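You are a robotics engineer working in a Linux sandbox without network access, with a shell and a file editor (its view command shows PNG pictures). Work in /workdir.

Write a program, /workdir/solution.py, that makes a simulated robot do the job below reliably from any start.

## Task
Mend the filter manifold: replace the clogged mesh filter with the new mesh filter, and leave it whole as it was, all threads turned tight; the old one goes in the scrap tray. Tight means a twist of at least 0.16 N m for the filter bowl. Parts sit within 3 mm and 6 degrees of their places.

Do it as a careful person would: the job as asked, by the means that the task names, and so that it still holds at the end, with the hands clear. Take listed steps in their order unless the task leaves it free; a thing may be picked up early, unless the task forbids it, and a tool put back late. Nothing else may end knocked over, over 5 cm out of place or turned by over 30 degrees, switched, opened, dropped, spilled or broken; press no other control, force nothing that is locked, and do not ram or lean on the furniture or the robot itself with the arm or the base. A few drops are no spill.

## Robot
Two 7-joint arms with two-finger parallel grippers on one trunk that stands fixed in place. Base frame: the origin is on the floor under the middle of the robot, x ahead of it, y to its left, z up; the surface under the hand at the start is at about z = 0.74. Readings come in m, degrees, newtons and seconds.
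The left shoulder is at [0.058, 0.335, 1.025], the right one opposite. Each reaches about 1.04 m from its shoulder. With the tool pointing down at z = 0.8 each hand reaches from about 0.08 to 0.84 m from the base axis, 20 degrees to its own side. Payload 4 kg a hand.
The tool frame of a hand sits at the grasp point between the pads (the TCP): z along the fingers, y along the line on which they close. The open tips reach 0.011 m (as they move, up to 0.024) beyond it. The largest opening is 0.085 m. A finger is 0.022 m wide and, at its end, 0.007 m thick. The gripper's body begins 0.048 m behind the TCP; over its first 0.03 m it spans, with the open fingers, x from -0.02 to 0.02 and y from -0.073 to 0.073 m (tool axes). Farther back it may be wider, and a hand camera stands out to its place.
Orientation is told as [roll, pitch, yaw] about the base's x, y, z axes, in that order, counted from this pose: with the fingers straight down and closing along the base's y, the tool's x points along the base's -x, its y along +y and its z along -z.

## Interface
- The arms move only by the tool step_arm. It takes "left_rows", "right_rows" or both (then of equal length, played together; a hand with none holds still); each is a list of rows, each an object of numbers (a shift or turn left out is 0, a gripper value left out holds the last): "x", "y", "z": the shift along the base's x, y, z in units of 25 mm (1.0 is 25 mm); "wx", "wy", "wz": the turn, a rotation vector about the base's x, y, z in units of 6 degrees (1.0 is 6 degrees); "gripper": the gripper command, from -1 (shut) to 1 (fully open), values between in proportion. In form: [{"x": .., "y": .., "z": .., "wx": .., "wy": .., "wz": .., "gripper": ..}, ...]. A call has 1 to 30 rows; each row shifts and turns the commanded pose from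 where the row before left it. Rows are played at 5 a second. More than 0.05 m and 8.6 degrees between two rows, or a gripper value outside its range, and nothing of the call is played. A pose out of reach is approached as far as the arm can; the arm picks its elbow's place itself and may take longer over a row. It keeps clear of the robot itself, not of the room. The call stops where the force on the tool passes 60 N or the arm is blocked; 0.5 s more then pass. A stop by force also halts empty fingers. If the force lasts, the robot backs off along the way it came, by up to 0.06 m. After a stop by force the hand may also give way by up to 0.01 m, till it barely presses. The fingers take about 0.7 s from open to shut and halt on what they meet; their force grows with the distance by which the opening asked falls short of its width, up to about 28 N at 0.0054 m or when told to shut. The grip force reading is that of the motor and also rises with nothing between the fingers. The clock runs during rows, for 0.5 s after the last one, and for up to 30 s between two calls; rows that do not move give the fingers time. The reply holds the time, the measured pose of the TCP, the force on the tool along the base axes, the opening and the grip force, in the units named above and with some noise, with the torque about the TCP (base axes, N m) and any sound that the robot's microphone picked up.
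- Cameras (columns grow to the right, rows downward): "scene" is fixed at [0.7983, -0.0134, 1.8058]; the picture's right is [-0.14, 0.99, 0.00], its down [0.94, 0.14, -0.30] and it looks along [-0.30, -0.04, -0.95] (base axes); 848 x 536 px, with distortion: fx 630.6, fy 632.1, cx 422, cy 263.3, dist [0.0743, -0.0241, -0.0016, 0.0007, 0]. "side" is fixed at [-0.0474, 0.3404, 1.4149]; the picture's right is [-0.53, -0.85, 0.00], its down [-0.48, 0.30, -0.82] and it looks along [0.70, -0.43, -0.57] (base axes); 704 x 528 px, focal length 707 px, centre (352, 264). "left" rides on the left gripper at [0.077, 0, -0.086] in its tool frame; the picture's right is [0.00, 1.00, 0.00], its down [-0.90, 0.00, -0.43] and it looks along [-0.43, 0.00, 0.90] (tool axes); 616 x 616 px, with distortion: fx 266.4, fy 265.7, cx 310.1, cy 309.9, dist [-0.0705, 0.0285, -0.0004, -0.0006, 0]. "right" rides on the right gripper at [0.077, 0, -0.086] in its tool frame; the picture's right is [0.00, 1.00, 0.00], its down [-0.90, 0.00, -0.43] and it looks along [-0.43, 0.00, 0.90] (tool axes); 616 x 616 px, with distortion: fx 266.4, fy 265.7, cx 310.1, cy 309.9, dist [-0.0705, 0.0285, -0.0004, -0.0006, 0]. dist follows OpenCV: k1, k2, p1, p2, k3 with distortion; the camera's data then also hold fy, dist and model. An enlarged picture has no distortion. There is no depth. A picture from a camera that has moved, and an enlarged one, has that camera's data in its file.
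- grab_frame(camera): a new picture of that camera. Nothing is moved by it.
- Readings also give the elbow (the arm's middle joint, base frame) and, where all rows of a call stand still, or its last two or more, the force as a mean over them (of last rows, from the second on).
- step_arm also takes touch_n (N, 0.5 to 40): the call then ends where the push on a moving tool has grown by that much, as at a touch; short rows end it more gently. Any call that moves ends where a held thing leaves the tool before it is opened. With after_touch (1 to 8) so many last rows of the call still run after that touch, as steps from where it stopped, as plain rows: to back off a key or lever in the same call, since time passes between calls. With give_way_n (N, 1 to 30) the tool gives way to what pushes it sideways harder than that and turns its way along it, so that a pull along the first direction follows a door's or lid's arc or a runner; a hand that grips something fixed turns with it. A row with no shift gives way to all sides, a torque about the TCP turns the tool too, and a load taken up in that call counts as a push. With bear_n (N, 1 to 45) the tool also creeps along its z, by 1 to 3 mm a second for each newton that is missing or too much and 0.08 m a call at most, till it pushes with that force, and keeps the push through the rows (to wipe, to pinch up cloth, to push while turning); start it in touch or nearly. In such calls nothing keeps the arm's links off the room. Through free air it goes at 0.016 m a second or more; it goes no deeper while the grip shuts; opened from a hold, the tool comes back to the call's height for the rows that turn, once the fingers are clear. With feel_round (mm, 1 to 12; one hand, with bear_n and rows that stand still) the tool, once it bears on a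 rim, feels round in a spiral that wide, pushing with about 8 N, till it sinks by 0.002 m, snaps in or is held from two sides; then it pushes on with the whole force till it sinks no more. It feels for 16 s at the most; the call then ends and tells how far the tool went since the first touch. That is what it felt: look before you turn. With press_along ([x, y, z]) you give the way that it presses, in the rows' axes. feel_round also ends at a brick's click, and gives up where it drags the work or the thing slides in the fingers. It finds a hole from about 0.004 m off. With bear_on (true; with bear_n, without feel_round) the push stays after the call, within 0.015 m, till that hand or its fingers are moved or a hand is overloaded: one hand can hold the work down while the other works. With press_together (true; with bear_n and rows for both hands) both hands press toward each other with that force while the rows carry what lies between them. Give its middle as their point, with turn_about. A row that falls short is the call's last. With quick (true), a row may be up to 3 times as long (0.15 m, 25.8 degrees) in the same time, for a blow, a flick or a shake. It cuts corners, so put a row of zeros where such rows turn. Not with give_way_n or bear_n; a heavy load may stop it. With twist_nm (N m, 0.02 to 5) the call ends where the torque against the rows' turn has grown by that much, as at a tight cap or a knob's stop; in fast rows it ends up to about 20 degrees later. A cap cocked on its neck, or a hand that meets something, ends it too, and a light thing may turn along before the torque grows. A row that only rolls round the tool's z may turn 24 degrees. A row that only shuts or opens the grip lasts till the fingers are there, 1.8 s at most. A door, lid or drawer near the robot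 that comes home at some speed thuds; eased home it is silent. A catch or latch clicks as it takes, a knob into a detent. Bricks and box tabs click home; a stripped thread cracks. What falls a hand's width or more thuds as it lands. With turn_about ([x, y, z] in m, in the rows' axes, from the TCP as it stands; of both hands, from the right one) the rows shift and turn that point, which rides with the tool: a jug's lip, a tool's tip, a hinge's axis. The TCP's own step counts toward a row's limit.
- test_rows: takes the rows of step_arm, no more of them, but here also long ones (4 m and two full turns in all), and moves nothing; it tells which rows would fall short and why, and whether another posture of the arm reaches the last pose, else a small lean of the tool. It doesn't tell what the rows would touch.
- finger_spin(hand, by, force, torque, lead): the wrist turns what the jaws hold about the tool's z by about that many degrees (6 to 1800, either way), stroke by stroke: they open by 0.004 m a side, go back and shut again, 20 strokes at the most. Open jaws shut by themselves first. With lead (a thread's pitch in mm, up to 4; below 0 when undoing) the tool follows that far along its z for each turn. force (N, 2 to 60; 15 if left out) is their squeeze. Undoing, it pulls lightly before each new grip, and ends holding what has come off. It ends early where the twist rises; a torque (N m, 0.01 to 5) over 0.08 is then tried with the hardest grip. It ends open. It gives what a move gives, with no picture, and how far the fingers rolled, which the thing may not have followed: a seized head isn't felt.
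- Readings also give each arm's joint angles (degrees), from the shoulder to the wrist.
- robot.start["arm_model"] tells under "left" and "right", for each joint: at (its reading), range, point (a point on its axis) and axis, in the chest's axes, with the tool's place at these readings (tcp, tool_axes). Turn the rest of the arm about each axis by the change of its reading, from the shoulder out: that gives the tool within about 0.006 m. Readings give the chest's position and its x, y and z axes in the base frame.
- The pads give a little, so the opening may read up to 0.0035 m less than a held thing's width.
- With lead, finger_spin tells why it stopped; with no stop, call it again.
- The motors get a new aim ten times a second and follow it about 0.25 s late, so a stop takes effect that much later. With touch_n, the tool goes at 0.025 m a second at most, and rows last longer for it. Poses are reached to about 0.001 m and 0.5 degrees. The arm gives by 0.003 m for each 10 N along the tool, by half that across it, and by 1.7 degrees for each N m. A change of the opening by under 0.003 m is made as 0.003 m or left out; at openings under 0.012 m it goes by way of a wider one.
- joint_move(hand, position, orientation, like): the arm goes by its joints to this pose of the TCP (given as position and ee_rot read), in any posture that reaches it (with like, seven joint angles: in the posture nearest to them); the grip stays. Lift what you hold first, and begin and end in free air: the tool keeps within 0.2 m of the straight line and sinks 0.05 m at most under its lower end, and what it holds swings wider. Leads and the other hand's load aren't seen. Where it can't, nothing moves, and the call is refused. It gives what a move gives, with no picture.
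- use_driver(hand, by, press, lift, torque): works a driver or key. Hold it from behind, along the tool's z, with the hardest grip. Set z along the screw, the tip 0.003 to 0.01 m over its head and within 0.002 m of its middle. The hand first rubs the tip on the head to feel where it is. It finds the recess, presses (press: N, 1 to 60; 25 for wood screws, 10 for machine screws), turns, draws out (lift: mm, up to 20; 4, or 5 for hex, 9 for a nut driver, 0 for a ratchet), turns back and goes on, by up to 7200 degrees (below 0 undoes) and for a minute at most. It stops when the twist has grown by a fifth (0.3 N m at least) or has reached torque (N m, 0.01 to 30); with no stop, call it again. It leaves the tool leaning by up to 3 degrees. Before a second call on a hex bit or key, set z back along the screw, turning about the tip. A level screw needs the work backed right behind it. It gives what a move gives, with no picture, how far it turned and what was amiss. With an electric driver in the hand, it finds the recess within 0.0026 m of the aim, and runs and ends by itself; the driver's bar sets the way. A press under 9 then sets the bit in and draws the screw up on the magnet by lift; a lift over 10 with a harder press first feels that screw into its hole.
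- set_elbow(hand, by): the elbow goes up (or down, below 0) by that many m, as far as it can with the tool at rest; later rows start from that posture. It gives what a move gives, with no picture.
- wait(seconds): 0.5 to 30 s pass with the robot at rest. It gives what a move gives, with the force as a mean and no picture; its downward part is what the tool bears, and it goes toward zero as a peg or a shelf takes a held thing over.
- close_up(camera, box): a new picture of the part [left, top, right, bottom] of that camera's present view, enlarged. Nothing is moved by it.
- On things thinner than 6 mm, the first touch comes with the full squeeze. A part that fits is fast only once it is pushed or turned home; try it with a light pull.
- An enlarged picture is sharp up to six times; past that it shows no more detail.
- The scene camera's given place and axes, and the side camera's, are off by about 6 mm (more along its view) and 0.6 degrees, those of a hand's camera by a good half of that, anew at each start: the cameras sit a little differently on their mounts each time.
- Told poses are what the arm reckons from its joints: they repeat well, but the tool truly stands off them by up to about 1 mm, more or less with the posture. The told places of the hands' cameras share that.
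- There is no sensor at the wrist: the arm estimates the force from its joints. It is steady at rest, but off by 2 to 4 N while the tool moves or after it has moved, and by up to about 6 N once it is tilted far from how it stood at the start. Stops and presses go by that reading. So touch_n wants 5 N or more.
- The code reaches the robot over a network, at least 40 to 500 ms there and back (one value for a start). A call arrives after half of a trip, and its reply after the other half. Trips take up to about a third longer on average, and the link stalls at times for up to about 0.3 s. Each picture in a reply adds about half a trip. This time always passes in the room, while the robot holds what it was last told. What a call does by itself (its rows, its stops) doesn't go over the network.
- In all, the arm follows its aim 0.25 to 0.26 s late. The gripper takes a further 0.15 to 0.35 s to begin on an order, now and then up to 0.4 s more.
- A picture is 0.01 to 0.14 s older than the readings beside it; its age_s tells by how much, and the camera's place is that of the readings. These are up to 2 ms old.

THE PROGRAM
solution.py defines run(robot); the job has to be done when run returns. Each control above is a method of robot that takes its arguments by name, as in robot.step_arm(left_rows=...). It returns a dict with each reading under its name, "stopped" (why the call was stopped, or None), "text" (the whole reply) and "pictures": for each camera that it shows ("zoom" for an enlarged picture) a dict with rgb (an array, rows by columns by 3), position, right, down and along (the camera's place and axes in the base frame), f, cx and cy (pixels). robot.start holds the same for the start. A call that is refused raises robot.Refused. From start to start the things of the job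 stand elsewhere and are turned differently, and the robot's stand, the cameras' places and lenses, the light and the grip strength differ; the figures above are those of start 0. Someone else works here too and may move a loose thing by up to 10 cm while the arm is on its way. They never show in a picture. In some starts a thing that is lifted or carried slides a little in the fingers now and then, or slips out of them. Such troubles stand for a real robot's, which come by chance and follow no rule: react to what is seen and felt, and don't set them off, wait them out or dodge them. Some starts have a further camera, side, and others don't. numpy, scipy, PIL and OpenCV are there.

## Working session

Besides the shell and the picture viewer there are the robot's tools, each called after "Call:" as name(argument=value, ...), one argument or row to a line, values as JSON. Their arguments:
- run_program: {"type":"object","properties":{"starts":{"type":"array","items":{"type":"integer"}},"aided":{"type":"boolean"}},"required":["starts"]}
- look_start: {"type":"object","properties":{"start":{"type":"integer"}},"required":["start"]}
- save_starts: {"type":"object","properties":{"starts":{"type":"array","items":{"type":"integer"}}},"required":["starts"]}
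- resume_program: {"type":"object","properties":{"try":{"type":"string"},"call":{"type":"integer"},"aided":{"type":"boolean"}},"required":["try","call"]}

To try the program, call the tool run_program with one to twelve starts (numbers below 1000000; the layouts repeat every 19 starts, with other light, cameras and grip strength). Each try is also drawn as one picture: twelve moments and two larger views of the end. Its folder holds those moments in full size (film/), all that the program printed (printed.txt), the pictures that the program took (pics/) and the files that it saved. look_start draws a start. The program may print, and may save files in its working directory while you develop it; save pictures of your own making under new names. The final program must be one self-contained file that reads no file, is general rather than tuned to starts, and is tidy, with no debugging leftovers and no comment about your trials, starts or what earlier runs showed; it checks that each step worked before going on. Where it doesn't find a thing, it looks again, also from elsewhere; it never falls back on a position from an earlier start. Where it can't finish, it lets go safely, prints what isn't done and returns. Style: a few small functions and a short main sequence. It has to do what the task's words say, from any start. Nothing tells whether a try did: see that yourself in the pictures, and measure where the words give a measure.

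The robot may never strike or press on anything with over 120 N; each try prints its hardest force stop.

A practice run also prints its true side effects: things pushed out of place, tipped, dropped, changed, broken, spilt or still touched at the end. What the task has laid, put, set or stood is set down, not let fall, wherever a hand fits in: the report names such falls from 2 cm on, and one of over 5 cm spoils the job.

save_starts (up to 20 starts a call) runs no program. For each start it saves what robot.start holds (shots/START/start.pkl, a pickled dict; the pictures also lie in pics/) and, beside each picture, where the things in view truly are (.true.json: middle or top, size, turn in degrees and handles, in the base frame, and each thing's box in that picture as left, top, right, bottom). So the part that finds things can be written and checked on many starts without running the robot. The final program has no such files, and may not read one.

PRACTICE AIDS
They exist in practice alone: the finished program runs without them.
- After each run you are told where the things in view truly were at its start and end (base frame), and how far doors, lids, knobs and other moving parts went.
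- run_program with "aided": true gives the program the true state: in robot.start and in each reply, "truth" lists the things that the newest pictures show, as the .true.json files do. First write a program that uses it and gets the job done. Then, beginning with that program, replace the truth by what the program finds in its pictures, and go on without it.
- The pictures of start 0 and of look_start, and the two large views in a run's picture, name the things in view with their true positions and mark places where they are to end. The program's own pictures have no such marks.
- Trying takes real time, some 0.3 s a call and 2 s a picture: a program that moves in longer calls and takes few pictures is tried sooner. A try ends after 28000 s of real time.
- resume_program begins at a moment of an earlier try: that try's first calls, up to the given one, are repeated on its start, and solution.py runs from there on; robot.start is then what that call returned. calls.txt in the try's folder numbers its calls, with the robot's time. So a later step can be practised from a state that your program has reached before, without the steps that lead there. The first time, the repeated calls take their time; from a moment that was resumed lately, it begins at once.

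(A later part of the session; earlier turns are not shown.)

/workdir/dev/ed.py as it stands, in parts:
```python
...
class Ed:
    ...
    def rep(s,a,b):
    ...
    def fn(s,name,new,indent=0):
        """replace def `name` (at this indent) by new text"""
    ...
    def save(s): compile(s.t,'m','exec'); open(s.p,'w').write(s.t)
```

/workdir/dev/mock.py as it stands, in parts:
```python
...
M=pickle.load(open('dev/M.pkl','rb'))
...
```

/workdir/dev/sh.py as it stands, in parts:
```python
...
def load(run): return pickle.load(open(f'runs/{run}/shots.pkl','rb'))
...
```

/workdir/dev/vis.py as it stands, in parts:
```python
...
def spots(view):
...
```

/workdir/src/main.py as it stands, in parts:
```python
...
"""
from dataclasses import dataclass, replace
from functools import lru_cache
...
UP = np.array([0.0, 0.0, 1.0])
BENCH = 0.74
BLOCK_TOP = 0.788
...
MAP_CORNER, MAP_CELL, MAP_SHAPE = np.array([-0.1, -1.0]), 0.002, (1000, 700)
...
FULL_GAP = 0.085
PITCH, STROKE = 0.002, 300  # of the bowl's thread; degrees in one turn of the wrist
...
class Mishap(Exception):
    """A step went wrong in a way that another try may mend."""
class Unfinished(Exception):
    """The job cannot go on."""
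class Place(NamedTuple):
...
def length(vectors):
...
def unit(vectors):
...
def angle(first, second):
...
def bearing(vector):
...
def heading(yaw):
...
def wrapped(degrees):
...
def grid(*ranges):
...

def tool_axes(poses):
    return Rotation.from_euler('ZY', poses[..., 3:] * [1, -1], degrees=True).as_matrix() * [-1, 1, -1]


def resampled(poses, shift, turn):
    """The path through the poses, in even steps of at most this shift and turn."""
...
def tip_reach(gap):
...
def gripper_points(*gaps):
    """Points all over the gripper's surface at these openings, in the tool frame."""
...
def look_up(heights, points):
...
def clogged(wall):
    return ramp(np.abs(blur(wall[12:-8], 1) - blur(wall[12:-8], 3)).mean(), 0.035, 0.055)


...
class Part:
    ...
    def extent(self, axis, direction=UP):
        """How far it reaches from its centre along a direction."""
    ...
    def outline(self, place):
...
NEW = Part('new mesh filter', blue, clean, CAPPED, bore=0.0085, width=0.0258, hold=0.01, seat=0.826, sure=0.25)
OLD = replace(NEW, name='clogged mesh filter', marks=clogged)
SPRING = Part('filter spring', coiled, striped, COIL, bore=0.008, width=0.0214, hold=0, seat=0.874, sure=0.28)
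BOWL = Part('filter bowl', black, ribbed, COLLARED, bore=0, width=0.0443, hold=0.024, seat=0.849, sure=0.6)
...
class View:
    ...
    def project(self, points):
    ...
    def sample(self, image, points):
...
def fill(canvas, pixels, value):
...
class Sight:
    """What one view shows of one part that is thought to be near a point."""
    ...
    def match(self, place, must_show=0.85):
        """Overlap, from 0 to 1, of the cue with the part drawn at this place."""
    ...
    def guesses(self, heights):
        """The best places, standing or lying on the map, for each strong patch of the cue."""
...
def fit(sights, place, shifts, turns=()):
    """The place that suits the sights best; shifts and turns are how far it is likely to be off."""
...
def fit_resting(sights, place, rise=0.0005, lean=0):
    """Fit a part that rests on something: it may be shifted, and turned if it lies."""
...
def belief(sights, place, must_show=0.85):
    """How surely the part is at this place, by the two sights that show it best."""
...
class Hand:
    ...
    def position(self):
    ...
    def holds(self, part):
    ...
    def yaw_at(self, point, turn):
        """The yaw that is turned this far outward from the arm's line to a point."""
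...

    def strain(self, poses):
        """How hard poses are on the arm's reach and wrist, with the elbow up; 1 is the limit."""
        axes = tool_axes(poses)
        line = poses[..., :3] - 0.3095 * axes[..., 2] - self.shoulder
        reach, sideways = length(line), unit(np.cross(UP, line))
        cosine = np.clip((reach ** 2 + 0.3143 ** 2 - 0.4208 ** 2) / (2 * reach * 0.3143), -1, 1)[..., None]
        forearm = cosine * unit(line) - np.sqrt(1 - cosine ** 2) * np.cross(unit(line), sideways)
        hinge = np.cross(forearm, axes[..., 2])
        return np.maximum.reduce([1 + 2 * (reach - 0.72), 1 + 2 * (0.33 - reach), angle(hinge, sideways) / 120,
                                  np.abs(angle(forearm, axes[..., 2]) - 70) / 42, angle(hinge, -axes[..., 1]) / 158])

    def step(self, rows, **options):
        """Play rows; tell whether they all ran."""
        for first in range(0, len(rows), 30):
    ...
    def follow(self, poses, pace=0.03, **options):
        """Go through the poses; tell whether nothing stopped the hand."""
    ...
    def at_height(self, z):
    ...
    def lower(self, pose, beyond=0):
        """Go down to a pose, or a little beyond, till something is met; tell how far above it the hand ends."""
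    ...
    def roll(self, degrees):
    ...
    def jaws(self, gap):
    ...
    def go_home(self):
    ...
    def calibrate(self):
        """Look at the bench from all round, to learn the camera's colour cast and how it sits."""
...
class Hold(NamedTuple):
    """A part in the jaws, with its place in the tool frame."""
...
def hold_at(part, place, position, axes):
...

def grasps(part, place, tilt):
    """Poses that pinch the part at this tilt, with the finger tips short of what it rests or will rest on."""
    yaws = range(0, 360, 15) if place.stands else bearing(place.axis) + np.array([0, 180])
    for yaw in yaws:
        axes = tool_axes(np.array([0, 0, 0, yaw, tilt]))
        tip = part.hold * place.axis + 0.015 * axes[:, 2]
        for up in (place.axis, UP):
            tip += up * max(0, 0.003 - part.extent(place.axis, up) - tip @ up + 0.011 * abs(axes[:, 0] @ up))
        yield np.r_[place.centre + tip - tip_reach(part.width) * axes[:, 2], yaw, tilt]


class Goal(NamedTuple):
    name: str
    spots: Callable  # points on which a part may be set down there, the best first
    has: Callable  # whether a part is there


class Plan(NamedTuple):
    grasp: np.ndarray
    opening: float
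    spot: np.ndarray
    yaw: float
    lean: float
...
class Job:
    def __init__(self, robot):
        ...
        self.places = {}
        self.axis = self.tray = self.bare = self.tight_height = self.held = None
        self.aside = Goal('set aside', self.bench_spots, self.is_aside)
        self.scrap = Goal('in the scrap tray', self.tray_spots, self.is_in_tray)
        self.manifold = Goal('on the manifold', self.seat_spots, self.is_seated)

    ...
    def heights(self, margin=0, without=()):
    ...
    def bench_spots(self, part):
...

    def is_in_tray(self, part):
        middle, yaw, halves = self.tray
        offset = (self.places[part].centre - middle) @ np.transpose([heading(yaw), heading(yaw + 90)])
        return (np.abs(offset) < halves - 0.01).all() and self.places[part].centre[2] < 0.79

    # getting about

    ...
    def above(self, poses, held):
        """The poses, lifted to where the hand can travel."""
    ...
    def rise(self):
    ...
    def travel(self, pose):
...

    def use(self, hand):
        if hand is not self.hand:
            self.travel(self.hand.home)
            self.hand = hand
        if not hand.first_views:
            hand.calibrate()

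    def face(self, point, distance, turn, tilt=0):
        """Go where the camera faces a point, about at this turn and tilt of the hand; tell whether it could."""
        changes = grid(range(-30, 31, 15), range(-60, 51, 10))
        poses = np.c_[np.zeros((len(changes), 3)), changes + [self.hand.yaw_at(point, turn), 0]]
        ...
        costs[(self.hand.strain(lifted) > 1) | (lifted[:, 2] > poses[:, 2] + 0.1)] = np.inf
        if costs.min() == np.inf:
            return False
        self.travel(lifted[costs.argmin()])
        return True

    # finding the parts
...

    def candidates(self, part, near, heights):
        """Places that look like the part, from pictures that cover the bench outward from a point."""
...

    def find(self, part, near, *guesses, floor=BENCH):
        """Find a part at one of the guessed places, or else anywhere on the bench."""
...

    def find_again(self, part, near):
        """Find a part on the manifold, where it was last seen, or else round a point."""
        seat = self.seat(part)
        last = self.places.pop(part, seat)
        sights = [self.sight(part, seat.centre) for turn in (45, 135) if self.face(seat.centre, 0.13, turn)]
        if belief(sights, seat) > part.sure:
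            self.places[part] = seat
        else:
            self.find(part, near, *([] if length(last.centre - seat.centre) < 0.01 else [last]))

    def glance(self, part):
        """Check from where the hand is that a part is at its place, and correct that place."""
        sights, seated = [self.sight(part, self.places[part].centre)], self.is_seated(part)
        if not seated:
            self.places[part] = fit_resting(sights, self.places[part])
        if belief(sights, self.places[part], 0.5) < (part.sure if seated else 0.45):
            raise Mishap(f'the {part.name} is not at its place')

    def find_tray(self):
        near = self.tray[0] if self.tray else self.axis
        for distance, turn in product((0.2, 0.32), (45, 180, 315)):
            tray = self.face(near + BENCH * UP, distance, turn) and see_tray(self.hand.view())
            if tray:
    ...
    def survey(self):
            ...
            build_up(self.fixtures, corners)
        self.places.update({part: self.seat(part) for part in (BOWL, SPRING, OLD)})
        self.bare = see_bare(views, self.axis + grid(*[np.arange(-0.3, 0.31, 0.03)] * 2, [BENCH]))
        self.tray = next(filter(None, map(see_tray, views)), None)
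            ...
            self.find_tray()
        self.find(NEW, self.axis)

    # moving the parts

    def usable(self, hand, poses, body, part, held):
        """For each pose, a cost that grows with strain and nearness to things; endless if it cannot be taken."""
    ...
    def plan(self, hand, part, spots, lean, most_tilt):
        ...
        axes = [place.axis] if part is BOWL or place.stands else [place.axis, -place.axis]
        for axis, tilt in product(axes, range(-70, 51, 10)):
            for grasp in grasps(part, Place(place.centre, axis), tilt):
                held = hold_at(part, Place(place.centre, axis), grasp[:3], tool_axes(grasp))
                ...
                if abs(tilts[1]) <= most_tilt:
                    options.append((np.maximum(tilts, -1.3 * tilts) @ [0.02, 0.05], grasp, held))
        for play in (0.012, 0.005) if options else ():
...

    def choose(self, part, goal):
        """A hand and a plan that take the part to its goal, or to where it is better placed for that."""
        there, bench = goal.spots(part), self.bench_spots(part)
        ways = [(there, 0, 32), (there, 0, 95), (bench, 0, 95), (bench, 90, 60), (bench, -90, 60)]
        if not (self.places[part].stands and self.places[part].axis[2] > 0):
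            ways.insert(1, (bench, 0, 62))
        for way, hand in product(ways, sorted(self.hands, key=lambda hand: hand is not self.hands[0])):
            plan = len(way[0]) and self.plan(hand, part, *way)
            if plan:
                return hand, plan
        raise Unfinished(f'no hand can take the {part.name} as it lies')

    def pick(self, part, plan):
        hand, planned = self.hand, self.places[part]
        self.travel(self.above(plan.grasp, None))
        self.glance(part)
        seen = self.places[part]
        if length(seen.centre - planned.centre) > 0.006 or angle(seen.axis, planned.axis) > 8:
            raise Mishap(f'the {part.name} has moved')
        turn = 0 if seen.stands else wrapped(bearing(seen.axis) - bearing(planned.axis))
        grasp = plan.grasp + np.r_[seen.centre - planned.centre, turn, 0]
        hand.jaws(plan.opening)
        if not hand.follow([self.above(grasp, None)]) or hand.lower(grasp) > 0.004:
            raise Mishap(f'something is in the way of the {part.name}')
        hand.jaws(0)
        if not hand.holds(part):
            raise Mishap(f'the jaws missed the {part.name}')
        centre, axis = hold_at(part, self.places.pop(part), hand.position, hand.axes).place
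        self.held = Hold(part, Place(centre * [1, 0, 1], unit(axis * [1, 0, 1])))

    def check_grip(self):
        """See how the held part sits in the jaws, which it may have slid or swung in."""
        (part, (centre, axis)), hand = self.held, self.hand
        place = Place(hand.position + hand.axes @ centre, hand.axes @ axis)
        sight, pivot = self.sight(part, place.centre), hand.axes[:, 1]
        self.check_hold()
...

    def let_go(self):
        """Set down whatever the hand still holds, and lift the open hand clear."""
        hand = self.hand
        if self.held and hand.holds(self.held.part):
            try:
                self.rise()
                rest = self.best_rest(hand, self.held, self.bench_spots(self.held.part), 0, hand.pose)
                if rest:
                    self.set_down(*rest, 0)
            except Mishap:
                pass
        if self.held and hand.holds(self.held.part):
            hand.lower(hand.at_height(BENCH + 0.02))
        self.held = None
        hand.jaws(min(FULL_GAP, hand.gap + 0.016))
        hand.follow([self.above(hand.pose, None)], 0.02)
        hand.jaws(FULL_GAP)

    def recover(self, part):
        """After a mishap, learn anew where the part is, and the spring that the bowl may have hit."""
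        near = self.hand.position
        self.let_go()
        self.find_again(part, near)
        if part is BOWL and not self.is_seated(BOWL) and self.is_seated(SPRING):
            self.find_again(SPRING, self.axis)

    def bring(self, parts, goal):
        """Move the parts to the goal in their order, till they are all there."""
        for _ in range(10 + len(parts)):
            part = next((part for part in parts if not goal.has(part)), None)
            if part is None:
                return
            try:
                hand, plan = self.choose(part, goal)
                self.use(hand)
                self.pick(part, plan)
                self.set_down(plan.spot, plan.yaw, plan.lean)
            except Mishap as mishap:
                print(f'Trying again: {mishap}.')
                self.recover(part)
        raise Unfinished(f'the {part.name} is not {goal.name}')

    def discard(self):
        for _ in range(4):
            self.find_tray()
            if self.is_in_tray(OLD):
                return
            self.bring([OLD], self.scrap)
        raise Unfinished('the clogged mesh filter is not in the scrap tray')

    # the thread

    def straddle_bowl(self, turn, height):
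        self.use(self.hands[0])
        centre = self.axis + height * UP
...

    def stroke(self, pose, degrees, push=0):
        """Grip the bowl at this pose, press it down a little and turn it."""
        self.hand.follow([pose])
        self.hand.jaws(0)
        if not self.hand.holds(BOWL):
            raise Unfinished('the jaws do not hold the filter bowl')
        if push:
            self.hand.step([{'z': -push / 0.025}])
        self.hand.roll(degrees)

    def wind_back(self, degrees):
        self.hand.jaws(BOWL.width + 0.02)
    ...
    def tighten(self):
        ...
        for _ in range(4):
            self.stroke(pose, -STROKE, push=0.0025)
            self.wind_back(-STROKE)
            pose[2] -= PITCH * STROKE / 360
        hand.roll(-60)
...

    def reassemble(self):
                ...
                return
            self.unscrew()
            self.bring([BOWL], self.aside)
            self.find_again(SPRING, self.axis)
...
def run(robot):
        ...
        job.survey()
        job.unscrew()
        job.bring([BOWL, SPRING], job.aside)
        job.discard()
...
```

```bash
cd /workdir && cp src/main.py src/main_v11.py && cat > /tmp/e.py <<'EOF'
import sys; sys.path.insert(0,'dev')
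from ed import Ed
e=Ed()
e.rep('0.035, 0.055)','0.026, 0.042)')
e.fn('strain','''
    def strain(self, poses):
        """How hard poses are on the arm's reach and wrist, with the elbow up; 1 is the limit."""
        axes = tool_axes(poses)
        line = poses[..., :3] - 0.3095 * axes[..., 2] - self.shoulder
        reach, sideways = length(line), unit(np.cross(UP, line))
        cosine = np.clip((reach ** 2 + 0.3143 ** 2 - 0.4208 ** 2) / (2 * reach * 0.3143), -1, 1)[..., None]
        forearm = cosine * unit(line) - np.sqrt(1 - cosine ** 2) * np.cross(unit(line), sideways)
        hinge = np.cross(forearm, axes[..., 2])
        return np.maximum.reduce([1 + 2 * (reach - 0.72), 1 + 2 * (0.33 - reach), 1 + 4 * (0.2 - length(line[..., :2])),
                                  angle(sideways, heading(90 + 20 * self.sign)) / 80, angle(hinge, sideways) / 120,
                                  np.abs(angle(forearm, axes[..., 2]) - 70) / 42, angle(hinge, -axes[..., 1]) / 158])
''',4)
e.fn('grasps','''
def grasps(part, place, tilt):
    """Poses that pinch the part at this tilt, with the finger tips short of what it rests or will rest on."""
    end = max(0, part.half - 0.013)
    yaws = range(0, 360, 15) if place.stands else bearing(place.axis) + np.array([0, 180])
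    for yaw, hold in product(yaws, {part.hold} if place.stands else {part.hold, end, 0, -end}):
        axes = tool_axes(np.array([0, 0, 0, yaw, tilt]))
        tip = hold * place.axis + 0.015 * axes[:, 2]
        for up in (place.axis, UP):
            tip += up * max(0, 0.003 - part.extent(place.axis, up) - tip @ up + 0.011 * abs(axes[:, 0] @ up))
        yield np.r_[place.centre + tip - tip_reach(part.width) * axes[:, 2], yaw, tilt], abs(hold - part.hold)


def rakes(part, place, way):
    """Poses from which the shut finger tips roll a lying part by its top, or push it by its end, this way."""
    poses = np.c_[np.zeros((60, 3)), grid(bearing(way) + np.arange(0, 360, 30), (-20, 0, 15, 30, 45))]
    axes = tool_axes(poses)
    edge = tip_reach(0) * axes[..., 2] - 0.011 * axes[..., 0] * np.sign(axes[:, 2:, 0].round(3))
    lengthwise = abs(way @ place.axis) > 0.7
    poses[:, :3] = place.centre - edge + (-(part.half + 0.025) * way if lengthwise else (part.width / 2 - 0.003) * UP)
    return poses
''')
e.rep('''            for grasp in grasps(part, Place(place.centre, axis), tilt):''','''            for grasp, offset in grasps(part, Place(place.centre, axis), tilt):''')
e.rep('''options.append((np.maximum(tilts, -1.3 * tilts) @ [0.02, 0.05], grasp, held))''','''options.append((np.maximum(tilts, -1.3 * tilts) @ [0.02, 0.05] + 30 * offset, grasp, held))''')
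e.rep('''        raise Unfinished(f'no hand can take the {part.name} as it lies')
''','''        return None, None

    def choose_rake(self, part):
        """A hand and a stroke of its shut fingers that leave a lying part with more room, or nearer by."""
        place, body = self.places[part], gripper_points(0)
        floor = place.centre[2] - part.extent(place.axis)
        room = MAP_CELL * cv2.distanceTransform(np.uint8(self.heights(0, [part]) < floor + 0.006), cv2.DIST_L2, 5)
        handy = self.bench_spots(part)[0]

        def promise(way):
            points = place.centre + grid((-part.half, 0, part.half), (0.015, 0.04)) @ [place.axis, way]
            return np.sqrt(look_up(room, points).clip(0, 0.1)).mean() - 0.5 * length(place.centre + 0.04 * way - handy)

        ways = sorted((heading(bearing(place.axis) + turn) for turn in range(0, 360, 90)), key=promise, reverse=True)
        for way, hand in product([way for way in ways if promise(way) > promise(0 * way)], self.hands):
            starts = rakes(part, place, way)
            strokes = starts + np.linspace(0, 0.07, 6)[:, None, None] * np.r_[way, 0, 0]
            costs = self.usable(hand, strokes, body, part, None).max(0) + np.abs(starts[:, 4]) / 40
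            if costs.min() < np.inf:
                return hand, strokes[:, costs.argmin()]
        return None, None
''')
e.fn('is_seated','''
    def is_on_stem(self, part):
        centre, axis = self.places[part]
        return length(centre - self.seat(part).centre) < 0.01 and axis[2] > 0.97

    def is_seated(self, part):
        return self.is_on_stem(part) and length((self.places[part].centre - self.axis)[:2]) < 0.0023
''',4)
e.fn('is_in_tray','''
    def is_in_tray(self, part):
        middle, yaw, halves = self.tray
        offset = (self.places[part].centre - middle) @ np.transpose([heading(yaw), heading(yaw + 90)])
        return (np.abs(offset) < halves - 0.01).all() and self.places[part].centre[2] < 0.79
''',4)
e.fn('use','''
    def use(self, hand):
        if hand is not self.hand:
            with suppress(Mishap):
                self.travel(self.hand.home)
            self.hand.go_home()
            self.hand = hand
        if not hand.first_views:
            hand.calibrate()
''',4)
e.rep('from dataclasses import','from contextlib import suppress\nfrom dataclasses import')
e.rep('''        if costs.min() == np.inf:
            return False
        self.travel(lifted[costs.argmin()])
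        return True
''','''        if costs.min() < np.inf:
            with suppress(Mishap):
                self.travel(lifted[costs.argmin()])
                return True
        return False
''')
e.fn('candidates','''
    def sweep(self, part, cells, turn):
        """Sights of a part that cover those cells of the bench that the hand can face, the first cells first."""
        reach = grid(*[(-0.02 - part.half, 0, 0.02 + part.half)] * 2, [0])
        while len(cells):
            station, cells = cells[0], cells[1:]
            point = station if self.face(station, 0.27, turn, 15) else None
            while point is not None:
                view = self.hand.view(point, 0.09 + 3.5 * part.half)
                done = view.sample(view.free, np.vstack([cells, point])[:, None] + reach).min(1)[:-1] > 0.5
                cells = cells[~done & (length(cells - point) > 0)]
                for other, place in self.places.items():
                    fill(view.free, view.project(other.outline(place)), 0)
                yield Sight(part, view, point)
                point = next(filter(self.hand.faces, cells), None)
            cells = cells[np.argsort(np.arange(len(cells)) + 60 * length(cells - station))]

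    def candidates(self, part, near, heights):
        """Places that look like the part, from pictures that cover the bench outward from a point."""
        cells = grid(np.arange(0.2, 1, 0.05), np.arange(-0.8, 0.81, 0.05), [BENCH])
        cells = cells[np.argsort(length((cells - near)[:, :2]))]
        cells = cells[look_up(heights, cells) < BLOCK_TOP + 0.02]
        for turn, spread, hand in product((45, 180), (0.3, 2), self.hands):
            mine = (length((cells - near)[:, :2]) < spread) & (hand.sign * cells[:, 1] > 0.2 * hand.sign - 0.1)
            if mine.any():
                self.use(hand)
            for sight in self.sweep(part, cells[mine], turn):
                places = [fit_resting([sight], place) for place in sight.guesses(heights) if sight.match(place) > 0.3]
                likely = [place for place in places if sight.match(place) > 0.55 or belief([sight], place) > 0.4]
                yield from sorted(likely, key=lambda place: -belief([sight], place))
''',4)
e.fn('find_again','''
    def find_again(self, part, near):
        """Find a part on the manifold, where it was last seen, or else round a point."""
        seat = self.seat(part)
        last = self.places.pop(part, seat)
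        self.use(self.hands[0])
        sights = [self.sight(part, seat.centre) for turn in (45, 135) if self.face(seat.centre, 0.13, turn)]
        if sights and part is SPRING:
            seat = fit(sights, seat, 0.004 * np.eye(3)[:2])
        if belief(sights, seat) > part.sure:
            self.places[part] = seat
        else:
            self.find(part, near, *([] if length(last.centre - seat.centre) < 0.015 else [last]))
''',4)
e.fn('glance','''
    def glance(self, part):
        """Check from where the hand is that a part is at its place."""
        place = self.places[part]
        sight = self.sight(part, place.centre)
        if self.is_on_stem(part):
            there = belief([sight], place, 0.5) > part.sure
        else:
            there = sight.match(place, 0.5) > max(0.4, sight.match(fit_resting([sight], place), 0.5) - 0.18)
        if not there:
            raise Mishap(f'the {part.name} is not at its place')
''',4)
e.fn('pick','''
    def pick(self, part, plan):
        hand = self.hand
        self.travel(self.above(plan.grasp, None))
        self.glance(part)
        hand.jaws(plan.opening)
        if hand.lower(plan.grasp) > 0.004:
            raise Mishap(f'something is in the way of the {part.name}')
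        hand.jaws(0)
        if not hand.holds(part):
            raise Mishap(f'the jaws missed the {part.name}')
        centre, axis = hold_at(part, self.places.pop(part), hand.position, hand.axes).place
        self.held = Hold(part, Place(centre * [1, 0, 1], unit(axis * [1, 0, 1])))

    def rake(self, part, stroke):
        hand, way = self.hand, (stroke[-1] - stroke[0])[:3]
        self.travel(self.above(stroke[0], None))
        hand.jaws(0)
        hand.lower(stroke[0])
        hand.follow(stroke[1:], 0.004, touch_n=20)
        self.let_go()
        self.find(part, self.places[part].centre, self.places[part]._replace(centre=self.places[part].centre + way / 2))
''',4)
e.fn('let_go','''
    def let_go(self):
        """Set down whatever the hand still holds, and lift the open hand clear."""
        hand = self.hand
        if self.held and hand.holds(self.held.part):
            with suppress(Mishap):
                self.rise()
                rest = self.best_rest(hand, self.held, self.bench_spots(self.held.part), 0, hand.pose)
                if rest:
                    self.set_down(*rest, 0)
        if self.held and hand.holds(self.held.part):
            hand.lower(hand.at_height(BENCH + 0.02))
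        self.held = None
        if hand.gap > 0.005:
            hand.jaws(min(FULL_GAP, hand.gap + 0.016))
        hand.follow([self.above(hand.pose, None)], 0.02)
        hand.jaws(FULL_GAP)
''',4)
e.fn('recover','''
    def recover(self, part):
        """After a mishap, learn anew where the part is, and the spring that the bowl may have hit."""
        near = self.hand.position
        self.let_go()
        self.find_again(part, near)
        if part is BOWL and not self.is_on_stem(BOWL) and self.is_on_stem(SPRING):
            self.find_again(SPRING, self.axis)

    def carry(self, part, goal):
        """Take a part to its goal, or a step toward it; tell whether a hand could take it as it lies."""
        hand, plan = self.choose(part, goal)
        if plan:
            self.use(hand)
            try:
                self.pick(part, plan)
                self.set_down(plan.spot, plan.yaw, plan.lean)
            except Mishap as mishap:
                print(f'Trying again: {mishap}.')
                self.recover(part)
        return bool(plan)

    def make_room(self, part):
        """Move a loose part that crowds this one, or else rake this one out."""
        centre = self.places[part].centre
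        for other in (BOWL, NEW, SPRING):
            crowds = other is not part and length(self.places[other].centre - centre) < 0.06 + 1.5 * other.half
            if crowds and not self.is_on_stem(other) and self.carry(other, self.aside):
                return
        hand, stroke = self.choose_rake(part)
        if not hand:
            raise Unfinished(f'no hand can take the {part.name} as it lies')
        self.use(hand)
        with suppress(Mishap):
            self.rake(part, stroke)
''',4)
e.fn('bring','''
    def bring(self, parts, goal):
        """Move the parts to the goal in their order, till they are all there."""
        for _ in range(12 + len(parts)):
            part = next((part for part in parts if not goal.has(part)), None)
            if part is None:
                return
            if part is BOWL and self.is_on_stem(BOWL):
                self.unscrew()
            if not self.carry(part, goal):
                self.make_room(part)
        raise Unfinished(f'the {part.name} is not {goal.name}')
''',4)
e.fn('stroke','''
    def stroke(self, pose, degrees, push=0):
        """Grip the bowl at this height and yaw, press it down a little and turn it."""
        self.hand.follow([np.r_[self.axis[:2], pose[2:]]])
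        self.hand.jaws(0)
        if not self.hand.holds(BOWL):
            raise Unfinished('the jaws do not hold the filter bowl')
        if push:
            self.hand.step([{'z': -push / 0.025}])
        self.hand.roll(degrees)
''',4)
e.fn('unscrew','''
    def centre_on_grip(self):
        """The jaws draw the hand to the middle of the fixed bowl, which tells the thread's axis better than sight."""
        across = unit(self.hand.axes[:, 1] * [1, 1, 0])
        self.axis = self.axis + 0.7 * across * ((self.hand.position - self.axis) @ across)

    def comes_off(self):
        resting = self.hand.pose
        self.hand.follow([self.hand.at_height(resting[2] + 0.011)], 0.003, touch_n=12)
        lift = self.hand.position[2] - resting[2]
        self.hand.follow([resting], 0.004)
        return lift > 0.008

    def unscrew(self):
        """Turn the bowl till a light pull lifts it, and leave it resting on the neck."""
        pose = self.straddle_bowl(330, self.tight_height)
        for count in range(10):
            self.stroke(pose, 0)
            for degrees in (STROKE, 0):
                if count < 4:
                    self.centre_on_grip()
                if degrees:
                    self.hand.roll(degrees)
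            if count >= 5 and self.comes_off():
                self.let_go()
                self.places.update({part: self.seat(part) for part in self.places if self.is_on_stem(part)})
                return
            self.wind_back(STROKE)
            pose[2] += PITCH * STROKE / 360 * (count < 4)
        raise Unfinished('the filter bowl does not come off')
''',4)
e.rep('''            self.unscrew()
            self.bring([BOWL], self.aside)''','''            self.bring([BOWL], self.aside)''')
e.rep('''        job.unscrew()
''','')
e.save()
EOF
python /tmp/e.py; grep -n "def stroke" -A48 src/main.py | head -5
```

```text
1158:    def stroke(self, pose, degrees, push=0):
1159-        """Grip the bowl at this height and yaw, press it down a little and turn it."""
1160-        self.hand.follow([np.r_[self.axis[:2], pose[2:]]])
1161-        self.hand.jaws(0)
1162-        if not self.hand.holds(BOWL):
```

```bash
cd /workdir && cat > /tmp/e.py <<'EOF'
import sys; sys.path.insert(0,'dev')
from ed import Ed
e=Ed()
e.fn('stroke','''
    def grip_bowl(self, pose):
        self.hand.follow([pose])
        self.hand.jaws(0)
        if not self.hand.holds(BOWL):
            raise Unfinished('the jaws do not hold the filter bowl')
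''',4)
e.fn('wind_back','''
    def shift_grip(self, degrees):
        self.hand.jaws(BOWL.width + 0.02)
        self.hand.roll(degrees)
''',4)
e.fn('centre_on_grip','''
    def feel_axis(self):
        """Pinch the fixed bowl from four sides: the jaws draw the hand onto the thread's axis."""
        pose, shift = self.straddle_bowl(60, self.tight_height), np.zeros(3)
        for turn in (-90, -90, -90, 0):
            self.grip_bowl(pose)
            across = unit(self.hand.axes[:, 1] * [1, 1, 0])
            shift += across * ((self.hand.position - self.axis) @ across) / 2
            self.shift_grip(turn)
            pose[3] += turn
        self.axis = self.axis + shift
''',4)
e.fn('unscrew','''
    def unscrew(self):
        """Turn the bowl till a light pull lifts it, and leave it resting on the neck."""
        pose = self.straddle_bowl(330, self.tight_height)
        for count in range(10):
            self.grip_bowl(pose)
            self.hand.roll(STROKE)
            if count >= 5 and self.comes_off():
                self.let_go()
                return
            self.shift_grip(-STROKE)
            pose[2] += PITCH * STROKE / 360 * (count < 4)
        raise Unfinished('the filter bowl does not come off')
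''',4)
e.rep('''            self.stroke(pose, -STROKE, push=0.0025)
            self.wind_back(-STROKE)
''','''            self.grip_bowl(pose)
            hand.step([{'z': -0.1}])
            hand.roll(-STROKE)
            self.shift_grip(STROKE)
''')
e.rep('''        self.find(NEW, self.axis)
''','''        self.find(NEW, self.axis)
        self.feel_axis()
        self.places.update({part: self.seat(part) for part in (BOWL, SPRING, OLD)})
''')
e.rep('''        self.places.update({part: self.seat(part) for part in (BOWL, SPRING, OLD)})
        self.bare''','''        self.bare''')
e.save()
EOF
python /tmp/e.py
cat > dev/cover.py <<'EOF'
"""planner coverage on random lying parts"""
import sys; sys.path.insert(0,'dev')
from mock import *
import collections
W=pickle.load(open('dev/W.pkl','rb'))
def hits(part,place,H,tol=0.0005):
    a=place.axis; n=np.cross(UP,a); t=np.linspace(-part.half,part.half,9)[:,None,None]; ph=np.linspace(-np.pi/2,np.pi/2,13)[:,None]
    pts=place.centre+t*a+part.radius*(np.sin(ph)*n-np.cos(ph)*UP)
    return (look_up(H,pts)>pts[...,2]+0.0045).any()
def roll(part,place,H,d,dist):
    for s in np.arange(0,dist,0.001):
        p=Place(place.centre+0.001*d,place.axis)
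        if hits(part,p,H):
            break
        place=p
    return place
class K(J):
    def rake(s,part,stroke):
        s.travel(s.above(stroke[0],None)); w=unit((stroke[-1]-stroke[0])[:3]); p=s.places[part]
        L=abs(w@p.axis)>.7
        s.places[part]=roll(part,p,s.heights(0,[part]),w,0.05 if L else 0.035 if abs(stroke[0,4])<5 else 0.02); s.hops.append('RAKE%s%s t%.0f'%(s.hand.side[0],'L' if L else '',stroke[0,4]))
    def unscrew(s): pass
Hand.go_home=lambda h: h.follow([h.home])
def case(i):
    rng=np.random.default_rng(i); k=list(M)[rng.integers(len(M))]; m=M[k]; j=K(m)
    n=[t for t in W[k][2] if t['name']=='new mesh filter']
    if not n: return
    j.places={p:j.seat(p) for p in (BOWL,SPRING,OLD)}; j.places[NEW]=Place(np.array(n[0]['centre']),UP)
    for p in (BOWL,SPRING): j.places[p]=Place(j.bench_spots(p)[0]+p.half*UP,UP)
    part=[BOWL,SPRING,OLD,NEW][i%4]
    if part is not OLD: j.places[OLD]=Place(j.tray[0]+.781*UP,UP)
    if part in (SPRING,BOWL): j.places[NEW]=j.seat(NEW)
    if part is BOWL: j.places[SPRING]=j.seat(SPRING)
    H=j.heights(0,[part])
    while True:
        p=Place(j.axis+np.r_[rng.normal([-.03,0],.1),BENCH+part.radius],heading(rng.uniform(0,360)))
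        if not hits(part,p,H) and p.centre[0]>.25 and look_up(H,p.centre)<.75: break
    p=roll(part,p,H,np.cross(UP,p.axis),rng.exponential(.12))
    if p.centre[0]<.22: return
    j.places[part]=p; t=time.time(); ok=True
    try: j.bring([part],j.scrap if part is OLD else j.manifold)
    except (Mishap,Unfinished) as e: j.hops.append('FAIL '+str(e)[:22]); ok=False
    print(i,k[4:],part.name.split()[0][:3] if 'mesh' in part.name else part.name.split()[1],np.round(p.centre[:2],2),np.round((p.centre-j.axis)[:2],2),'%.0f'%bearing(p.axis),'cpu %.0f'%(time.time()-t),' | '.join(j.hops),flush=True)
    return j,part,ok
if __name__=='__main__':
    for i in eval(sys.argv[1]): case(i)
EOF
(timeout 550 python dev/cover.py "range(0,60)" > /tmp/c1.txt 2>&1 &  timeout 550 python dev/cover.py "range(60,120)" > /tmp/c2.txt 2>&1; wait); cat /tmp/c1.txt /tmp/c2.txt | cut -c1-200
```

```text
0 start4 bowl [ 0.27 -0.17] [-0.26 -0.09] 108 cpu 7 rbow t-20 y108>70 o12
1 start10 spring [ 0.44 -0.16] [-0.24 -0.02] 100 cpu 2 rspr t-70 y100>20 o12
2 start19 clo [0.71 0.09] [0.13 0.12] 68 cpu 6 rfil t-40 y-112>50 o12 | rfil t10 y135>10 o12
3 start19 new [ 0.31 -0.03] [-0.26  0.01] -150 cpu 5 rfil t40 y-150>-50 o12 | rfil t0 y-90>0 o12
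4 start17 bowl [0.49 0.  ] [-0.08  0.04] -71 cpu 3 rbow t10 y109>-80 o12
5 start16 spring [ 0.36 -0.06] [-0.17 -0.03] 103 cpu 6 rspr t30 y-77>-60 o12 | rspr t0 y-75>0 o12
6 start1 clo [ 0.71 -0.35] [ 0.08 -0.32] 135 cpu 3 rfil t-60 y135>30 o12
7 start7 new [ 0.5  -0.23] [-0.08 -0.09] 2 cpu 6 rfil t30 y-178>-60 o12 | rfil t0 y-75>0 o12
8 start17 bowl [ 0.5  -0.15] [-0.07 -0.11] -76 cpu 1 rbow t-70 y-76>20 o12
9 start1 spring [ 0.71 -0.18] [ 0.09 -0.15] -80 cpu 4 rspr t-50 y-80>40 o12 | rspr t-10 y-60>-10 o12
10 start18 clo [ 0.46 -0.1 ] [-0.12 -0.07] 54 cpu 25 rfil t0 y-126>0 o12L | rfil t40 y-120>-50 o12 | rfil t10 y0>10 o12
11 start15 new [0.63 0.1 ] [0.1  0.14] 10 cpu 6 lfil t-10 y10>80 o12
12 start14 bowl [ 0.71 -0.18] [ 0.18 -0.15] -119 cpu 2 rbow t-70 y-119>20 o12
13 start4 spring [ 0.63 -0.05] [0.1  0.04] -139 cpu 3 rspr t-10 y-139>80 o12
14 start2 clo [0.49 0.09] [-0.04  0.13] -86 cpu 6 rfil t30 y-86>-60 o12 | rfil t0 y-75>0 o12
Traceback (most recent call last):
  File "/workdir/dev/cover.py", line 46, in <module>
    for i in eval(sys.argv[1]): case(i)
                                ~~~~^^^
  File "/workdir/dev/cover.py", line 41, in case
    try: j.bring([part],j.scrap if part is OLD else j.manifold)
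         ~~~~~~~^^^^^^^^^^^^^^^^^^^^^^^^^^^^^^^^^^^^^^^^^^^^^^^
  File "/workdir/src/main.py", line 1136, in bring
    self.make_room(part)
    ~~~~~~~~~~~~~~^^^^^^
  File "/workdir/src/main.py", line 1120, in make_room
    hand, stroke = self.choose_rake(part)
                   ~~~~~~~~~~~~~~~~^^^^^^
  File "/workdir/src/main.py", line 1015, in choose_rake
    costs = self.usable(hand, strokes, body, part, None).max(0) + np.abs(starts[:, 4]) / 40
            ~~~~~~~~~~~^^^^^^^^^^^^^^^^^^^^^^^^^^^^^^^^^
  File "/workdir/src/main.py", line 943, in usable
    costs = np.maximum(hand.strain(poses), hand.strain(self.above(poses, held)))
                       ~~~~~~~~~~~^^^^^^^
  File "/workdir/src/main.py", line 543, in strain
    axes = tool_axes(poses)
  File "/workdir/src/main.py", line 81, in tool_axes
    return Rotation.from_euler('ZY', poses[..., 3:] * [1, -1], degrees=True).as_matrix() * [-1, 1, -1]
           ~~~~~~~~~~~~~~~~~~~^^^^^^^^^^^^^^^^^^^^^^^^^^^^^^^^^^^^^^^^^^^^^^
  File "scipy/spatial/transform/_rotation.pyx", line 1428, in scipy.spatial.transform._rotation.Rotation.from_euler
  File "scipy/spatial/transform/_rotation.pyx", line 541, in scipy.spatial.transform._rotation._format_angles
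ValueError: Expected `angles` to be at most 2-dimensional with width equal to number of axes specified, got (6, 60, 2) for shape
60 start2 bowl [0.44 0.45] [-0.08  0.48] -11 cpu 7 lbow t40 y169>-50 o12 | rbow t0 y-45>0 o12
61 start1 spring [ 0.7  -0.12] [ 0.08 -0.08] -1 cpu 3 rspr t-20 y179>70 o12
62 start1 clo [ 0.37 -0.04] [-0.25 -0.01] 8 cpu 40 lfil t10 y8>-80 o12
Traceback (most recent call last):
  File "/workdir/dev/cover.py", line 46, in <module>
    for i in eval(sys.argv[1]): case(i)
                                ~~~~^^^
  File "/workdir/dev/cover.py", line 41, in case
    try: j.bring([part],j.scrap if part is OLD else j.manifold)
         ~~~~~~~^^^^^^^^^^^^^^^^^^^^^^^^^^^^^^^^^^^^^^^^^^^^^^^
  File "/workdir/src/main.py", line 1136, in bring
    self.make_room(part)
    ~~~~~~~~~~~~~~^^^^^^
  File "/workdir/src/main.py", line 1120, in make_room
    hand, stroke = self.choose_rake(part)
                   ~~~~~~~~~~~~~~~~^^^^^^
  File "/workdir/src/main.py", line 1015, in choose_rake
    costs = self.usable(hand, strokes, body, part, None).max(0) + np.abs(starts[:, 4]) / 40
            ~~~~~~~~~~~^^^^^^^^^^^^^^^^^^^^^^^^^^^^^^^^^
  File "/workdir/src/main.py", line 943, in usable
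    costs = np.maximum(hand.strain(poses), hand.strain(self.above(poses, held)))
                       ~~~~~~~~~~~^^^^^^^
  File "/workdir/src/main.py", line 543, in strain
    axes = tool_axes(poses)
  File "/workdir/src/main.py", line 81, in tool_axes
    return Rotation.from_euler('ZY', poses[..., 3:] * [1, -1], degrees=True).as_matrix() * [-1, 1, -1]
           ~~~~~~~~~~~~~~~~~~~^^^^^^^^^^^^^^^^^^^^^^^^^^^^^^^^^^^^^^^^^^^^^^
  File "scipy/spatial/transform/_rotation.pyx", line 1428, in scipy.spatial.transform._rotation.Rotation.from_euler
  File "scipy/spatial/transform/_rotation.pyx", line 541, in scipy.spatial.transform._rotation._format_angles
ValueError: Expected `angles` to be at most 2-dimensional with width equal to number of axes specified, got (6, 60, 2) for shape
```

```bash
cd /workdir && cat > /tmp/e.py <<'EOF'
import sys; sys.path.insert(0,'dev')
from ed import Ed
e=Ed()
e.fn('tool_axes','''
def tool_axes(poses):
    turns = Rotation.from_euler('ZY', poses[..., 3:].reshape(-1, 2) * [1, -1], degrees=True)
    return turns.as_matrix().reshape(*poses.shape[:-1], 3, 3) * [-1, 1, -1]
''')
e.rep('range(-70, 51, 10)','range(-60, 51, 10)')
e.fn('choose','''
    def choose(self, part, goal):
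        """A hand and a plan that take the part to its goal, or to where it is better placed for that."""
        there, bench = goal.spots(part), self.bench_spots(part)
        if self.places[part].stands and self.places[part].axis[2] > 0:
            ways = [(there, 0, 32), (there, 0, 72), (bench, 0, 62)]
        else:
            ways = [(there, 0, 52), (bench, 0, 62), (there, 0, 72), (bench, 0, 82), (bench, 90, 52), (bench, -90, 52)]
            if goal is self.scrap:
                ways[:0] = [(there, 90, 42), (there, -90, 42)]
        for way, hand in product(ways, self.hands):
            plan = len(way[0]) and self.plan(hand, part, *way)
            if plan:
                return hand, plan
        return None, None
''',4)
e.save()
EOF
python /tmp/e.py
sed -i "s/^Hand.go_home=/import os\nif os.environ.get('NOB'):\n    def mr(s,part):\n        hand,stroke=s.choose_rake(part)\n        if not hand: raise Unfinished('no rake')\n        s.use(hand); s.rake(part,stroke)\n    K.make_room=mr\nHand.go_home=/" dev/cover.py
export NOB=1; (timeout 570 python dev/cover.py "range(0,80)" > /tmp/c1.txt 2>&1 &  timeout 570 python dev/cover.py "range(80,160)" > /tmp/c2.txt 2>&1; wait); cat /tmp/c1.txt /tmp/c2.txt | wc -l; cat /tmp/c1.txt /tmp/c2.txt | grep -E "RAKE|FAIL|rror|L \|" | cut -c1-220
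```

```text
60
4 start17 bowl [0.49 0.  ] [-0.08  0.04] -71 cpu 14 rbow t0 y-71>0 o12L | rbow t-40 y-75>50 o12
13 start4 spring [ 0.63 -0.05] [0.1  0.04] -139 cpu 13 rspr t0 y-139>0 o12L | rspr t40 y-135>-50 o12
ValueError: operands could not be broadcast together with shapes (6,60) (6,5) 
81 start12 spring [0.67 0.06] [ 0.09 -0.01] 168 cpu 105 rspr t-10 y168>-10 o12L | rspr t0 y165>0 o12L | rspr t0 y165>0 o12L | rspr t0 y165>0 o12L | rspr t0 y165>0 o12L | rspr t0 y165>0 o12L | rspr t0 y165>0 o12L | rspr t
ValueError: operands could not be broadcast together with shapes (6,60) (6,5) 
```

```bash
cd /workdir && cat > /tmp/e.py <<'EOF'
import sys; sys.path.insert(0,'dev')
from ed import Ed
e=Ed()
e.rep("self.heights(margin, [part])) > poses[:, 2] - 0.001]","self.heights(margin, [part])) > poses[..., 2] - 0.001]")
e.rep('''        costs += np.abs(wrapped(poses[:, 3] - start[3])) / 180 + np.repeat(np.arange(len(spots)), len(yaws)) / 10
''','''        costs += np.abs(wrapped(poses[:, 3] - start[3])) / 180 + np.repeat(np.arange(len(spots)), len(yaws)) / 10
        if lean:  # a part that lies in line with the arm is the easiest to stand up
            costs += np.abs(wrapped(2 * (poses[:, 3] - self.hands[0].yaw_at(spots[0], 0)))) / 60
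''')
e.save()
EOF
python /tmp/e.py
export NOB=1; (timeout 570 python dev/cover.py "range(0,120)" > /tmp/c1.txt 2>&1 &  timeout 570 python dev/cover.py "range(120,240)" > /tmp/c2.txt 2>&1; wait); cat /tmp/c1.txt /tmp/c2.txt | wc -l; cat /tmp/c1.txt /tmp/c2.txt | grep -E "RAKE|FAIL|rror|L \|" | cut -c1-220
```

```text
130
4 start17 bowl [0.49 0.  ] [-0.08  0.04] -71 cpu 11 rbow t0 y-71>0 o12L | lbow t-20 y-150>70 o12
13 start4 spring [ 0.63 -0.05] [0.1  0.04] -139 cpu 8 rspr t0 y-139>0 o12L | rspr t40 y-135>-50 o12
15 start7 new [ 0.61 -0.23] [ 0.03 -0.1 ] 16 cpu 12 RAKEr t0 | rfil t20 y-164>-70 o12
16 start11 bowl [ 0.72 -0.06] [0.14 0.07] -71 cpu 21 lbow t20 y-71>20 o12L | rbow t10 y-135>10 o12L | lbow t30 y45>-60 o12 | rbow t0 y-45>0 o12
17 start17 spring [ 0.41 -0.09] [-0.17 -0.06] -140 cpu 10 FAIL no rake
19 start13 new [ 0.76 -0.11] [ 0.13 -0.13] -79 cpu 12 RAKEr t-20 | lfil t-40 y101>50 o5
21 start6 spring [ 0.69 -0.12] [ 0.06 -0.08] 32 cpu 18 RAKEr t0 | rspr t0 y-148>0 o12L | rspr t30 y-150>-60 o12 | rspr t0 y-90>0 o12
25 start11 spring [0.55 0.02] [-0.02  0.16] -3 cpu 14 RAKEr t15 | RAKErL t0 | rspr t-40 y177>50 o12
29 start7 spring [ 0.51 -0.19] [-0.06 -0.06] -6 cpu 16 RAKEr t0 | rspr t0 y174>0 o12L | rspr t30 y-150>-60 o12 | rspr t0 y-90>0 o12
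31 start11 new [ 0.74 -0.02] [0.16 0.12] -106 cpu 10 RAKEr t-20 | rfil t-50 y-106>40 o12
36 start8 bowl [0.39 0.17] [-0.19  0.16] 101 cpu 14 rbow t0 y101>0 o12L | lbow t-20 y-150>70 o12
41 start16 spring [ 0.37 -0.09] [-0.15 -0.05] -176 cpu 12 FAIL no rake
45 start7 spring [ 0.51 -0.11] [-0.07  0.02] -68 cpu 8 RAKEr t0 | rspr t-60 y112>30 o12
51 start8 new [0.27 0.06] [-0.3   0.04] 80 cpu 20 lfil t10 y80>10 o12L | rfil t40 y-135>-50 o12
55 start9 new [ 0.45 -0.  ] [-0.07 -0.02] -106 cpu 10 RAKEr t0 | lfil t-40 y74>50 o5
63 start10 new [0.67 0.02] [-0.01  0.15] -4 cpu 15 RAKElL t15 | rfil t-50 y176>40 o12
65 start2 spring [0.53 0.06] [0.01 0.1 ] -146 cpu 8 FAIL no rake
67 start18 new [0.64 0.03] [0.07 0.07] 111 cpu 10 RAKEr t-20 | rfil t-50 y-69>40 o12
69 start12 spring [0.65 0.32] [0.07 0.26] -95 cpu 7 FAIL no rake
121 start5 spring [ 0.56 -0.05] [-0.06 -0.02] -151 cpu 22 RAKEr t0 | rspr t0 y-151>0 o12L | rspr t30 y-150>-60 o12 | rspr t0 y-90>0 o12
130 start17 clo [0.55 0.11] [-0.02  0.15] 3 cpu 11 RAKEl t15 | rfil t0 y3>0 o5L
136 start9 bowl [0.23 0.05] [-0.3   0.03] 134 cpu 152 rbow t20 y134>20 o12L | rbow t10 y-135>10 o12L | rbow t10 y-135>10 o12L | rbow t10 y-135>10 o12L | rbow t10 y-135>10 o12L | rbow t10 y-135>10 o12L | rbow t10 y-135>10
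141 start8 spring [ 0.46 -0.08] [-0.11 -0.1 ] 138 cpu 10 FAIL no rake
146 start4 clo [ 0.43 -0.18] [-0.1 -0.1] 37 cpu 13 RAKEr t0 | rfil t20 y-143>20 o12L
147 start12 new [0.39 0.  ] [-0.19 -0.06] 20 cpu 18 rfil t0 y-160>0 o12L | lfil t-40 y45>50 o12
156 start9 bowl [0.65 0.18] [0.13 0.17] 31 cpu 107 RAKElL t0 | RAKElL t0 | RAKElL t0 | RAKElL t0 | RAKElL t0 | RAKElL t0 | RAKElL t0 | RAKElL t0 | RAKElL t0 | RAKElL t0 | RAKElL t0 | RAKElL t0 | RAKElL t0 | FAIL the filt
165 start13 spring [ 0.69 -0.  ] [ 0.07 -0.02] 41 cpu 18 RAKEr t15 | RAKErL t-20 | rspr t-20 y-139>70 o12
168 start8 bowl [ 0.31 -0.34] [-0.27 -0.36] 153 cpu 6 rbow t20 y153>20 o12L | lbow t-20 y-150>70 o12
171 start18 new [ 0.67 -0.03] [0.09 0.  ] 141 cpu 13 rfil t0 y-39>0 o12L | lfil t-40 y45>50 o12
175 start17 new [0.55 0.11] [-0.02  0.14] 16 cpu 8 FAIL no rake
178 start13 clo [0.56 0.02] [-0.06  0.01] -86 cpu 16 RAKEr t0 | rfil t30 y-86>30 o12L
183 start9 new [ 0.43 -0.01] [-0.09 -0.03] -152 cpu 12 rfil t0 y-152>0 o12L | lfil t-40 y30>50 o12
```

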